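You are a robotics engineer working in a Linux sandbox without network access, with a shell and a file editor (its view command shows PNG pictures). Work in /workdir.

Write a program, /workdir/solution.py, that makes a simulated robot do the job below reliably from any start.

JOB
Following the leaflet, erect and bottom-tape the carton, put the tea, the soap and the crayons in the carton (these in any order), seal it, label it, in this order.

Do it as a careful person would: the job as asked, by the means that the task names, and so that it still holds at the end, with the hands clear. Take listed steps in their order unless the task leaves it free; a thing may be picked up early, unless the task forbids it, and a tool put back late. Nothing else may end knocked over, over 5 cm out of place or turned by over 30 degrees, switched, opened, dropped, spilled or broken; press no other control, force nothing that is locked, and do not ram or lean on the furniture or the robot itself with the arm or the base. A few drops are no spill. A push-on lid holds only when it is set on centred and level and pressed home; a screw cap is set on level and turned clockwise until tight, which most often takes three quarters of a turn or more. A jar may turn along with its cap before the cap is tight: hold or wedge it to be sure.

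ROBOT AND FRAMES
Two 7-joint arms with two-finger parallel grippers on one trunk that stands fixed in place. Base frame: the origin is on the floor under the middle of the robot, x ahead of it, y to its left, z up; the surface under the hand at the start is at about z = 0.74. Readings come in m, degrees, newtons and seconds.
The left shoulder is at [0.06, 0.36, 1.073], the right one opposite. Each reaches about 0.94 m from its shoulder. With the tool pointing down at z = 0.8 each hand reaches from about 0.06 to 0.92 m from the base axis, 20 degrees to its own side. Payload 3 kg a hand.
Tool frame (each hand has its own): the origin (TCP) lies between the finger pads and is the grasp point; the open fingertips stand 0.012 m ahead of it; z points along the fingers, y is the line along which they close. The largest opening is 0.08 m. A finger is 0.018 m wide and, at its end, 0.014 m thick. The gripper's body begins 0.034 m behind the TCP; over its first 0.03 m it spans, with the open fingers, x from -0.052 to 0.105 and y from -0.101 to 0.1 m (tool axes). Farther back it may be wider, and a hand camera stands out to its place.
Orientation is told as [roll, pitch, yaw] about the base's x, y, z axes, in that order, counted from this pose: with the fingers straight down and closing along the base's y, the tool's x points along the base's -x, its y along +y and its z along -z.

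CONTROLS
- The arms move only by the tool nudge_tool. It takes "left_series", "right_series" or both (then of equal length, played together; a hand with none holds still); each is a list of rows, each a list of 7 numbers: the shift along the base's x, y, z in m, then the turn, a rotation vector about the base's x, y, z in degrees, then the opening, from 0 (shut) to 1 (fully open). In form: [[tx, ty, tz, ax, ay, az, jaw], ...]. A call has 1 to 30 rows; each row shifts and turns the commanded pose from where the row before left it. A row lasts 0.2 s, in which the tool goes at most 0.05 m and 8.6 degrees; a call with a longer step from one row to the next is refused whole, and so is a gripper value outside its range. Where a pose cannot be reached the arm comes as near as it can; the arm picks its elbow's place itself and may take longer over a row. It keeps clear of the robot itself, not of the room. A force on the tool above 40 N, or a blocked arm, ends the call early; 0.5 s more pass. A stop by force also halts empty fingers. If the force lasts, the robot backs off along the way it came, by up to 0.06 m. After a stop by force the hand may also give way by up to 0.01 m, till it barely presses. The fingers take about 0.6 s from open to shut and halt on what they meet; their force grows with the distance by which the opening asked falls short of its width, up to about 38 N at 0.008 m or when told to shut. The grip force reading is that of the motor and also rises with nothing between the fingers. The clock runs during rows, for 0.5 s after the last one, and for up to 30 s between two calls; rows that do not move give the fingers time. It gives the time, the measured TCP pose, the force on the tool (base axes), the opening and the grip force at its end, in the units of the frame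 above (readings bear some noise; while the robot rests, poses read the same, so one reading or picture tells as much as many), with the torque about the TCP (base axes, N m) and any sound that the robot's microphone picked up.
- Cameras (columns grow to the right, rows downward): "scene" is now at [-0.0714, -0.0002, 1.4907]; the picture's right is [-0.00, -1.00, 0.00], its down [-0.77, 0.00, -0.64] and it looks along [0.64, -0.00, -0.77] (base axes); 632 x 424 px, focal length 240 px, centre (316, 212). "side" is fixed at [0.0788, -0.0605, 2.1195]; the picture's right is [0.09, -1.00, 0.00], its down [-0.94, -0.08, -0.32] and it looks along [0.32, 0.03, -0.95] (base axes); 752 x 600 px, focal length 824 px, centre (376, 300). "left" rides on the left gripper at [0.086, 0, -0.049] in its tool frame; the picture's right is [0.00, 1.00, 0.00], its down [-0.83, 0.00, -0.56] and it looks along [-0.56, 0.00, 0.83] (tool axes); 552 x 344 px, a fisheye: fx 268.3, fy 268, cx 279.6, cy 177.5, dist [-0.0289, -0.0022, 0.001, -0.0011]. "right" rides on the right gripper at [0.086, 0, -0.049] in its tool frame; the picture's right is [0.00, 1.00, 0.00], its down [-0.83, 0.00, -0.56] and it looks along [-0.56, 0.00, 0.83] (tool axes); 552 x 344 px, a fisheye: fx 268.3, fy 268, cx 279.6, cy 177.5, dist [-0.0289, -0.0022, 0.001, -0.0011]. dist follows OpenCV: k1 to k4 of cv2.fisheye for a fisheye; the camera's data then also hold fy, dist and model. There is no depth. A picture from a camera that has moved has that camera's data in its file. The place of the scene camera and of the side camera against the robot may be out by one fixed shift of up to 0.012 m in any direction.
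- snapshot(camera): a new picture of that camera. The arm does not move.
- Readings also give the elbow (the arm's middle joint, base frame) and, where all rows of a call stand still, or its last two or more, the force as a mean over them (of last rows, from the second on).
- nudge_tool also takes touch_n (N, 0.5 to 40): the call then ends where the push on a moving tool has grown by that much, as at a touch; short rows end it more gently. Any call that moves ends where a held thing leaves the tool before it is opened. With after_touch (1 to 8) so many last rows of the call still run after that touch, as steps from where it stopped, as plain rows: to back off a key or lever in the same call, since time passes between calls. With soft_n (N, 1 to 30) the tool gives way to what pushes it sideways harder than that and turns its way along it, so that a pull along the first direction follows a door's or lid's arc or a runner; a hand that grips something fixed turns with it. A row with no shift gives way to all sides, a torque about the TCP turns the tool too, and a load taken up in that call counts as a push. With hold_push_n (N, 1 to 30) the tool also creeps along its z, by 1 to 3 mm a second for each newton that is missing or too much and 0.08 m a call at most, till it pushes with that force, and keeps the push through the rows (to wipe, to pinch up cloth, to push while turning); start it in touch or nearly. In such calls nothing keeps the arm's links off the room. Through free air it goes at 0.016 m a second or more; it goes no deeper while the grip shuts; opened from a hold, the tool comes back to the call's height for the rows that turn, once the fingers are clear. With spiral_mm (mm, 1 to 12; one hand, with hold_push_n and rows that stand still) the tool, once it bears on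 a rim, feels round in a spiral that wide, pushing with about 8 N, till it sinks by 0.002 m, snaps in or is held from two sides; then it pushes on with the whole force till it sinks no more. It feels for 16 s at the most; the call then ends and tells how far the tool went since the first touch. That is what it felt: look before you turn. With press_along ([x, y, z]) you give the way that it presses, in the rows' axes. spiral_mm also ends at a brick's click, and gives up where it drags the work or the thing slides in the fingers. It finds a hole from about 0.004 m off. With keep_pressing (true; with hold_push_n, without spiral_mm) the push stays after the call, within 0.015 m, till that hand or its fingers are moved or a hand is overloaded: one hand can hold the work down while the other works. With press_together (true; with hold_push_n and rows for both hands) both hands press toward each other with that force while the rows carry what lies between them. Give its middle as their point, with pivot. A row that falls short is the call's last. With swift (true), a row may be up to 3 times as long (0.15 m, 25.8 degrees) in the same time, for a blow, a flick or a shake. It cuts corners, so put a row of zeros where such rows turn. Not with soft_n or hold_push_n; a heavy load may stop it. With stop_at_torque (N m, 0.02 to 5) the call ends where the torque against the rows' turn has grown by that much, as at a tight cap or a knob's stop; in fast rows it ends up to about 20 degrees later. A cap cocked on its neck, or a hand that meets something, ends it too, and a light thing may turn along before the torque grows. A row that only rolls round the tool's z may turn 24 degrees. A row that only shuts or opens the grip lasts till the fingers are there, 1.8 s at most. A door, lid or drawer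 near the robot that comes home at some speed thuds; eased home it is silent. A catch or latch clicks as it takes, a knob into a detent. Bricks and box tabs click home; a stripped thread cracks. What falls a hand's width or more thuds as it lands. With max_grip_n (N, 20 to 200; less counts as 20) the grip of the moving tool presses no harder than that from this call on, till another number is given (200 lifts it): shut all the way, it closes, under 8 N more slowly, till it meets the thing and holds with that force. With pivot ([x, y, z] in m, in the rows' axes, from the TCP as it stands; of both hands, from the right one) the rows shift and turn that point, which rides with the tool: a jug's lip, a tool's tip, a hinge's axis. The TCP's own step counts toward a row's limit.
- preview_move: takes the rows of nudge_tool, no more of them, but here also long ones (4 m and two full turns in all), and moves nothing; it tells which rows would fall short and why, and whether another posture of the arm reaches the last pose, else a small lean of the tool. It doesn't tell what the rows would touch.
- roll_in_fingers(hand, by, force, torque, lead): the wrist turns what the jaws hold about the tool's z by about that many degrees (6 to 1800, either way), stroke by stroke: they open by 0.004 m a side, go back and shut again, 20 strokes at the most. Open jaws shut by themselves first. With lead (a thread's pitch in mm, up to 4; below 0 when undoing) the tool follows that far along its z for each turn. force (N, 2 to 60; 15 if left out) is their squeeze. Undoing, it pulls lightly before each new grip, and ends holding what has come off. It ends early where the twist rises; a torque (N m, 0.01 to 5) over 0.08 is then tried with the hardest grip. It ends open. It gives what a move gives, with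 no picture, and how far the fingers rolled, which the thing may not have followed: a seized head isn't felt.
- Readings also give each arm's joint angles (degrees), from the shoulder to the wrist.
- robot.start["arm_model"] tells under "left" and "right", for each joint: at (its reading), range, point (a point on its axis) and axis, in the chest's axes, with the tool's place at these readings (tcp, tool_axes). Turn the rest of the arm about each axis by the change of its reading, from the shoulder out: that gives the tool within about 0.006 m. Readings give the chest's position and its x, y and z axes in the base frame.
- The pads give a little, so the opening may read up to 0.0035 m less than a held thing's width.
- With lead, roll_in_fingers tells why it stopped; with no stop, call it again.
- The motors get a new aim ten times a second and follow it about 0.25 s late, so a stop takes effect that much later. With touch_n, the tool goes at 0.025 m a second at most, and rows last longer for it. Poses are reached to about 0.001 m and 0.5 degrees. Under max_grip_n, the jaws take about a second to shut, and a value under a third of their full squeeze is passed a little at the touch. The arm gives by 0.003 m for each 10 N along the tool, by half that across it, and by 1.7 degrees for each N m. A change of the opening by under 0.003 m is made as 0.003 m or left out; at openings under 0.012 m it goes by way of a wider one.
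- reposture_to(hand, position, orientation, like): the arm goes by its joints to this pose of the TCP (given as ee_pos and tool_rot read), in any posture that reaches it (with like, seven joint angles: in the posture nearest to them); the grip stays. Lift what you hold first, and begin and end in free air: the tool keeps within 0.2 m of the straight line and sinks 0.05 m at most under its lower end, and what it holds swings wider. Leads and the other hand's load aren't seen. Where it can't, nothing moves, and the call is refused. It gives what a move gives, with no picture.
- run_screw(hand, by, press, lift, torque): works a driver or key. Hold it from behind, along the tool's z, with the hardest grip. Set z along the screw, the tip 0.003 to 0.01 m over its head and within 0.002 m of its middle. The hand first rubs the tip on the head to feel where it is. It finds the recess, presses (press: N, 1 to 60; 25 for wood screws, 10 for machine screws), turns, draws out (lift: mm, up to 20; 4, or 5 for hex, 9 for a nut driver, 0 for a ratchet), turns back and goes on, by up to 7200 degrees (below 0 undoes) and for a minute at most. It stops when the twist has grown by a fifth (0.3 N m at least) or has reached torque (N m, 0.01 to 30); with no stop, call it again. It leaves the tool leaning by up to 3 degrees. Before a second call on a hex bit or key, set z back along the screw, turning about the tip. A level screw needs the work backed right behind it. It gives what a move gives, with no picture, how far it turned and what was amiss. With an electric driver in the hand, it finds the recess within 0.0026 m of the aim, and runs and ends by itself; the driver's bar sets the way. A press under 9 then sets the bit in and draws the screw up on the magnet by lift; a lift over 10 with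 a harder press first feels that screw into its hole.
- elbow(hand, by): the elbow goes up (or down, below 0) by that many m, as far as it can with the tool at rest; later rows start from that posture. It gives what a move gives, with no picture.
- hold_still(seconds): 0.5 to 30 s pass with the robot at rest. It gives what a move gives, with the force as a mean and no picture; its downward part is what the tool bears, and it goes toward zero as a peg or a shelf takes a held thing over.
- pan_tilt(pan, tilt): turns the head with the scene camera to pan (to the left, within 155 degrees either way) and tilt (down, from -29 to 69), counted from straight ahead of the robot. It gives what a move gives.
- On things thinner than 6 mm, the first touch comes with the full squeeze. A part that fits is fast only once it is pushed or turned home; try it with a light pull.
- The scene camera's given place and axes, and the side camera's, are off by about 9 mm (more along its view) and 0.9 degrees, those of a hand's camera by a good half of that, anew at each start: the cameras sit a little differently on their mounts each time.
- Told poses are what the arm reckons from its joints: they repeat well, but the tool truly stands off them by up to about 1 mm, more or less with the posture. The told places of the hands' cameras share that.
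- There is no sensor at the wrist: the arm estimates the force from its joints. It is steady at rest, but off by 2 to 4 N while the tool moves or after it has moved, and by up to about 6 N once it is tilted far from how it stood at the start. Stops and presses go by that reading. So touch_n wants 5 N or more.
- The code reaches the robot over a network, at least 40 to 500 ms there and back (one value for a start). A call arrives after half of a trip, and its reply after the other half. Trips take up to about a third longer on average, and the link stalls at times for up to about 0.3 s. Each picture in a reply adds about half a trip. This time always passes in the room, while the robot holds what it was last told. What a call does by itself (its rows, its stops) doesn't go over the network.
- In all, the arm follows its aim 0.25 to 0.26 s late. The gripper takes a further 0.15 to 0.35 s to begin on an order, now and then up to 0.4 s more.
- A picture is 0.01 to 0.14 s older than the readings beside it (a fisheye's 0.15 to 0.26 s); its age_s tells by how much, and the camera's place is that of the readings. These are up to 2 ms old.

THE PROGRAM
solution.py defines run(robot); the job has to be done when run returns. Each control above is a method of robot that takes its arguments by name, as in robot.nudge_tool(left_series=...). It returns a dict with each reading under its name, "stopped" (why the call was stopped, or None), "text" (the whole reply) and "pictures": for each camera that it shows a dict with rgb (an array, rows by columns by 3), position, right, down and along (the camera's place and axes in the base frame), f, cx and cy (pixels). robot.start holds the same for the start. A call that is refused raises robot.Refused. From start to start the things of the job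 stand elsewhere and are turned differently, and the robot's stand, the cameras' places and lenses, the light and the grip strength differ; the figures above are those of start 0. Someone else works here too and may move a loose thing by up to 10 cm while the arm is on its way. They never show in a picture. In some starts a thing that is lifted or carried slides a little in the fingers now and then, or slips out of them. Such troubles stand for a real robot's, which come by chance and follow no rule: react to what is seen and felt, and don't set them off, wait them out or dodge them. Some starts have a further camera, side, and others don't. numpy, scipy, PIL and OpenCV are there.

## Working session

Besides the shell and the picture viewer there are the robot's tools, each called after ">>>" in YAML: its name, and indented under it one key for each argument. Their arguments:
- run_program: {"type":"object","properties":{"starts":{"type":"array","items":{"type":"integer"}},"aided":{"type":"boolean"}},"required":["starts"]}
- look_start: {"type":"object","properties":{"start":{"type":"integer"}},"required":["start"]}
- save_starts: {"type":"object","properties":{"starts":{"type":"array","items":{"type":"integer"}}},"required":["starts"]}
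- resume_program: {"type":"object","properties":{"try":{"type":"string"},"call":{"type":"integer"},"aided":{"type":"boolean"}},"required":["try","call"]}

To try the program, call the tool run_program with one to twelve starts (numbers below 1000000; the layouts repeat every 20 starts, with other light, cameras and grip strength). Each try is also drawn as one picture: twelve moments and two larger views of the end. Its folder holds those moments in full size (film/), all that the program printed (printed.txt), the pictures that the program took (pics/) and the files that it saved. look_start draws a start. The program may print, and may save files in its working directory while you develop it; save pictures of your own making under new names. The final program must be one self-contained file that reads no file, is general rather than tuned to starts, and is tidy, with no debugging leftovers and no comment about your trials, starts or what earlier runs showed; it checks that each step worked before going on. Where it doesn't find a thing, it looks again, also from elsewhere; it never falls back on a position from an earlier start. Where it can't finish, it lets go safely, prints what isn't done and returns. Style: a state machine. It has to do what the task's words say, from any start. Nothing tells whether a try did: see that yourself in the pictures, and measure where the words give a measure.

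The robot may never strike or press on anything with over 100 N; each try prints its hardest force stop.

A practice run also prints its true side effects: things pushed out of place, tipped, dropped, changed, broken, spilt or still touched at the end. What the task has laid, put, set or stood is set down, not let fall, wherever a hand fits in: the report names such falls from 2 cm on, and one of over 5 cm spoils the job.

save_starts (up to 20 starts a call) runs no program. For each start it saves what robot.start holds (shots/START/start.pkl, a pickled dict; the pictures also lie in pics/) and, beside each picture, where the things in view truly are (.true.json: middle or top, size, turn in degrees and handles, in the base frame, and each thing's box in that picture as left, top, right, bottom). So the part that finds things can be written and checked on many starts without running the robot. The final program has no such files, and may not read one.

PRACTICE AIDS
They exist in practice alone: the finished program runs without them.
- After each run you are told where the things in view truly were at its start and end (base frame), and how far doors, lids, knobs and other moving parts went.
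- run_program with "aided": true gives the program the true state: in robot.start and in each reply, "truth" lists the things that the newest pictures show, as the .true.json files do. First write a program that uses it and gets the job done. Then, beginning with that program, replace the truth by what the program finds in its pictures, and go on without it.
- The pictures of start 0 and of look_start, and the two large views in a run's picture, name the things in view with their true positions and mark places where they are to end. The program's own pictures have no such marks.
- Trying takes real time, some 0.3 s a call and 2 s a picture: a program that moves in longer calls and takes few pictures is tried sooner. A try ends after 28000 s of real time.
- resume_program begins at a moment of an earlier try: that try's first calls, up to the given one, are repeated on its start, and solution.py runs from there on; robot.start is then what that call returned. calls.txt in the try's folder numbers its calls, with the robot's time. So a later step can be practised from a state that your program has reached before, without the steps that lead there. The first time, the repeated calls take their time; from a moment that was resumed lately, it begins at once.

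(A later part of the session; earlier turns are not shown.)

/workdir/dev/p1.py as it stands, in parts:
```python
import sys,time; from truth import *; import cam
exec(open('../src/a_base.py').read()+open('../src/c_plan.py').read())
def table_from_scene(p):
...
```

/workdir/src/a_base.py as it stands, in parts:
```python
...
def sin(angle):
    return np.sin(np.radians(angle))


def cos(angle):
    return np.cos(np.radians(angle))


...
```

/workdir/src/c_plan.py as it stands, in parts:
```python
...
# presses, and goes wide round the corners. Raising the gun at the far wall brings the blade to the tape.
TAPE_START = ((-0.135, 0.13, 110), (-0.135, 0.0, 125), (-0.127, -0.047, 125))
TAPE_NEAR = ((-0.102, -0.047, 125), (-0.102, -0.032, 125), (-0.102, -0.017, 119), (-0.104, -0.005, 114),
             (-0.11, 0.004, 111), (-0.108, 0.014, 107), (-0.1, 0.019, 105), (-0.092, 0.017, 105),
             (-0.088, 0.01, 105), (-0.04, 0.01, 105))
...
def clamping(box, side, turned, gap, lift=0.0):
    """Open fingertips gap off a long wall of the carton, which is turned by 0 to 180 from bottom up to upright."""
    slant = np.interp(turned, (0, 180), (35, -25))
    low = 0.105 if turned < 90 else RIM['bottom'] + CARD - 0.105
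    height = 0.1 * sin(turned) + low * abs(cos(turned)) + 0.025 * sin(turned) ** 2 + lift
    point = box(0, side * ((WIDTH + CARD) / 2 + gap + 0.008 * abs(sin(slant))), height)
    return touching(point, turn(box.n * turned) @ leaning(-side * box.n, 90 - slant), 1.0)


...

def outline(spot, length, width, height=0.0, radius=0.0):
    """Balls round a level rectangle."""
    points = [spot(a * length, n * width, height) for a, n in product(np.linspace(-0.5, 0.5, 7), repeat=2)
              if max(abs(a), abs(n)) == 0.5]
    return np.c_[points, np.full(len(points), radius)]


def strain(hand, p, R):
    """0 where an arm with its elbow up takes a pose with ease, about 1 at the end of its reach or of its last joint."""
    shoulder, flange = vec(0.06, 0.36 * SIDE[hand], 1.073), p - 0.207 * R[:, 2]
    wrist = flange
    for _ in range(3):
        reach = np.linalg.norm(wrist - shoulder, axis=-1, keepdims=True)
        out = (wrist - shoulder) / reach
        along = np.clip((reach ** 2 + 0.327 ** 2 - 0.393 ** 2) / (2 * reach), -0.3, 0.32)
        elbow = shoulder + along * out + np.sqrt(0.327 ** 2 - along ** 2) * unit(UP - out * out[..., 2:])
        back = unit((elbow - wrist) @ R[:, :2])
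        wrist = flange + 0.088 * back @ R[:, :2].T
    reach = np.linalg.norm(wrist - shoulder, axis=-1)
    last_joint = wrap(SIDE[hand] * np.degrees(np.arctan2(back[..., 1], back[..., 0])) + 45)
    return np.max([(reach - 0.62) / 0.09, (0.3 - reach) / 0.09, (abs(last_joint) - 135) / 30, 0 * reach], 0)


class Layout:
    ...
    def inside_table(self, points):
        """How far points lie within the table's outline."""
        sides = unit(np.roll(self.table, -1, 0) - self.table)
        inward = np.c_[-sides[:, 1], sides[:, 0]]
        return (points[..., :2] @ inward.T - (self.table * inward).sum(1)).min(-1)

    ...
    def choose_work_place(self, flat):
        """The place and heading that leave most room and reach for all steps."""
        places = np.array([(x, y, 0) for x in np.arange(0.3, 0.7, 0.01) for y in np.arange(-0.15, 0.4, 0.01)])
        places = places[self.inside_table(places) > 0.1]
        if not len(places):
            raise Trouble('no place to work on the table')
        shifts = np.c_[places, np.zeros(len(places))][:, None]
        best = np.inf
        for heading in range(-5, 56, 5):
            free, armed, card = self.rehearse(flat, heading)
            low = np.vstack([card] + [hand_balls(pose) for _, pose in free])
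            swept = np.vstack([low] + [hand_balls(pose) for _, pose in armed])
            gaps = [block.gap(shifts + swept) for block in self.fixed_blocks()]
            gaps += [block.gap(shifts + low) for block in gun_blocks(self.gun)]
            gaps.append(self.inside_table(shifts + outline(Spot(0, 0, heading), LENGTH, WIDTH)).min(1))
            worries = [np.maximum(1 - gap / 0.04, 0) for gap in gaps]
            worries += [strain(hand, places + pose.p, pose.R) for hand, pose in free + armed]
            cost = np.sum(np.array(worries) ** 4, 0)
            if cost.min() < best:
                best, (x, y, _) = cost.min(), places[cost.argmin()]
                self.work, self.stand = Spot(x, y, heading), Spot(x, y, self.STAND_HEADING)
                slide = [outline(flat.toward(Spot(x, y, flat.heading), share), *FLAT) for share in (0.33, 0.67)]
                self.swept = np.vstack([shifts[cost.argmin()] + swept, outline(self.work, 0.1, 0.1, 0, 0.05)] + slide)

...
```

```bash
cd /workdir/src && python3 - <<'EOF'
s=open('c_plan.py').read()
def R(a,b):
    global s
    assert a in s,a
    s=s.replace(a,b)
R("""((-0.135, 0.13, 110), (-0.135, 0.0, 125), (-0.127, -0.047, 125))""","""((-0.11, 0.1, 95), (-0.128, 0.02, 104), (-0.124, -0.047, 110))""")
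R("""((-0.102, -0.047, 125), (-0.102, -0.032, 125), (-0.102, -0.017, 119), (-0.104, -0.005, 114),
             (-0.11, 0.004, 111), (-0.108, 0.014, 107),""","""((-0.1, -0.047, 110), (-0.1, -0.032, 110), (-0.1, -0.017, 110), (-0.102, -0.005, 110),
             (-0.11, 0.004, 109), (-0.108, 0.014, 107),""")
R("+ 0.025 * sin(turned) ** 2 + lift","+ 0.06 * sin(turned) + lift")
R("height = 0.1 * sin(turned) + low * abs(cos(turned)) + 0.06 * sin(turned) + lift","height = 0.18 * sin(turned) + low * abs(cos(turned)) ** 1.5 + lift")
R('''def outline(spot, length, width, height=0.0, radius=0.0):
    """Balls round a level rectangle."""
    points = [spot(a * length, n * width, height) for a, n in product(np.linspace(-0.5, 0.5, 7), repeat=2)
              if max(abs(a), abs(n)) == 0.5]
    return np.c_[points, np.full(len(points), radius)]''','''def sheet(spot, length, width, height=0.0):
    """Points (balls without size) all over a level rectangle."""
    grid = product(*(np.linspace(-side / 2, side / 2, int(side / 0.06) + 2) for side in (length, width)))
    return np.array([(*spot(a, n, height), 0) for a, n in grid])''')
s=s.replace("outline(","sheet(").replace("table's sheet","table's outline")
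R("sheet(box, 0.21, 0.29, 0.05)","sheet(box, 0.21, 0.27, 0.075)")
R(", sheet(self.work, 0.1, 0.1, 0, 0.05)]","]")
R("for share in (0.33, 0.67)]","for share in (0, 0.33, 0.67)]")
R("(0.3 - reach) / 0.09","(0.27 - reach) / 0.08")
R("for _ in range(3):\n        reach","for _ in range(4):\n        reach")
R("np.arange(-0.15, 0.4, 0.01)])\n        places = places[","np.arange(-0.1, 0.35, 0.01)])\n        places = places[")
R("np.arange(0.3, 0.7, 0.01)","np.arange(0.34, 0.66, 0.01)")
open('c_plan.py','w').write(s)
EOF
cd ../dev; sed -i 's/outline(/sheet(/' p1.py; python3 p1.py
```

```text
0 (0.480, -0.030) heading 30.0 strain ['28:0.25', '29:0.21', '30:0.10'] leaf 96@36 feed 26@19 gun 85@6 edge 24 ['s'] [] [35, 88, 156] 5.7s
1 (0.470, 0.050) heading 35.0 strain ['20:0.65', '16:0.42', '14:0.37'] leaf 25@36 feed 23@19 gun 60@6 edge 67 [] [] [19, 28, 101] 7.0s
2 (0.480, 0.100) heading 30.0 strain ['24:0.63', '27:0.45', '33:0.45'] leaf 10@37 feed 12@11 gun 85@6 edge 31 ['t', 's'] [] [48, 86, 33] 6.2s
3 (0.490, 0.110) heading 35.0 strain ['24:0.82', '20:0.50', '16:0.45'] leaf 111@36 feed 19@21 gun 75@6 edge 45 ['t', 's'] [] [54, 24, 42] 6.1s
4 (0.490, 0.130) heading 35.0 strain ['24:0.98', '16:0.49', '20:0.48'] leaf 84@37 feed -3@11 gun 104@6 edge 5 ['t', 's'] [] [17, 99, 14] 4.5s
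5 (0.520, 0.050) heading 40.0 strain ['24:0.62', '13:0.38', '15:0.33'] leaf 109@21 feed 22@21 gun 75@6 edge 26 ['t'] [] [33, 47, 40] 4.5s
6 (0.350, -0.080) heading 0.0 strain ['7:0.59', '28:0.51', '29:0.47'] leaf 99@36 feed 4@37 gun 94@6 edge 8 ['t', 's', 'c'] [] [29, 12, 121] 8.5s
7 (0.500, -0.020) heading 40.0 strain ['20:0.14', '21:0.06', '24:0.06'] leaf 33@21 feed 36@21 gun 70@6 edge 51 ['t', 's'] [] [28, 56, 62] 6.1s
8 (0.460, 0.260) heading -5.0 strain ['24:1.20', '27:0.87', '28:0.80'] leaf 43@36 feed 34@21 gun 45@20 edge 22 ['s', 'c'] [] [57, 37, 29] 5.7s
9 (0.450, -0.100) heading 25.0 strain ['28:0.24', '29:0.20', '30:0.09'] leaf 87@36 feed 31@37 gun 141@6 edge 27 ['t', 's', 'c'] [] [25, 19, 43] 6.7s
10 (0.550, 0.050) heading 35.0 strain ['24:0.87', '13:0.42', '28:0.39'] leaf 115@36 feed 11@21 gun 76@6 edge 19 ['t'] [] [37, 55, 98] 3.7s
11 (0.450, 0.050) heading 20.0 strain ['27:0.56', '33:0.55', '32:0.53'] leaf 23@37 feed -2@37 gun 151@6 edge 2 ['t', 's', 'c'] [] [17, 62, 13] 5.5s
12 (0.540, 0.060) heading 35.0 strain ['24:0.85', '28:0.37', '13:0.34'] leaf 124@36 feed 19@21 gun 77@6 edge 15 ['t', 'c'] [] [29, -12, 71] 4.2s
13 (0.500, 0.080) heading 25.0 strain ['24:0.61', '28:0.48', '29:0.45'] leaf 72@37 feed 0@37 gun 90@6 edge -3 ['t', 'c'] [] [33, -4, 138] 4.7s
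14 (0.500, 0.040) heading 35.0 strain ['24:0.37', '20:0.30', '28:0.25'] leaf 30@37 feed 27@21 gun 86@6 edge 52 ['t', 's'] [] [28, 66, 65] 6.0s
15 (0.430, 0.010) heading 20.0 strain ['28:0.36', '29:0.33', '20:0.30'] leaf 72@36 feed 11@19 gun 85@6 edge 23 ['t', 's'] [] [33, 76, 151] 6.9s
16 (0.530, -0.000) heading 35.0 strain ['24:0.35', '28:0.28', '29:0.24'] leaf 61@37 feed 27@37 gun 86@6 edge 24 ['t', 's', 'c'] [] [26, 27, 7] 4.8s
17 (0.350, -0.080) heading 0.0 strain ['7:0.59', '28:0.51', '29:0.47'] leaf 9@36 feed 16@37 gun 127@6 edge 13 ['t', 's', 'c'] [] [33, 20, 57] 8.1s
18 (0.480, 0.060) heading 30.0 strain ['20:0.34', '24:0.33', '28:0.33'] leaf 41@21 feed 28@21 gun 74@6 edge 29 ['t', 's'] [] [26, 85, 33] 6.0s
19 (0.480, 0.120) heading 35.0 strain ['24:0.82', '20:0.60', '16:0.58'] leaf 27@36 feed 12@37 gun 85@6 edge 80 ['t', 's'] [] [33, 7, 12] 6.9s
```

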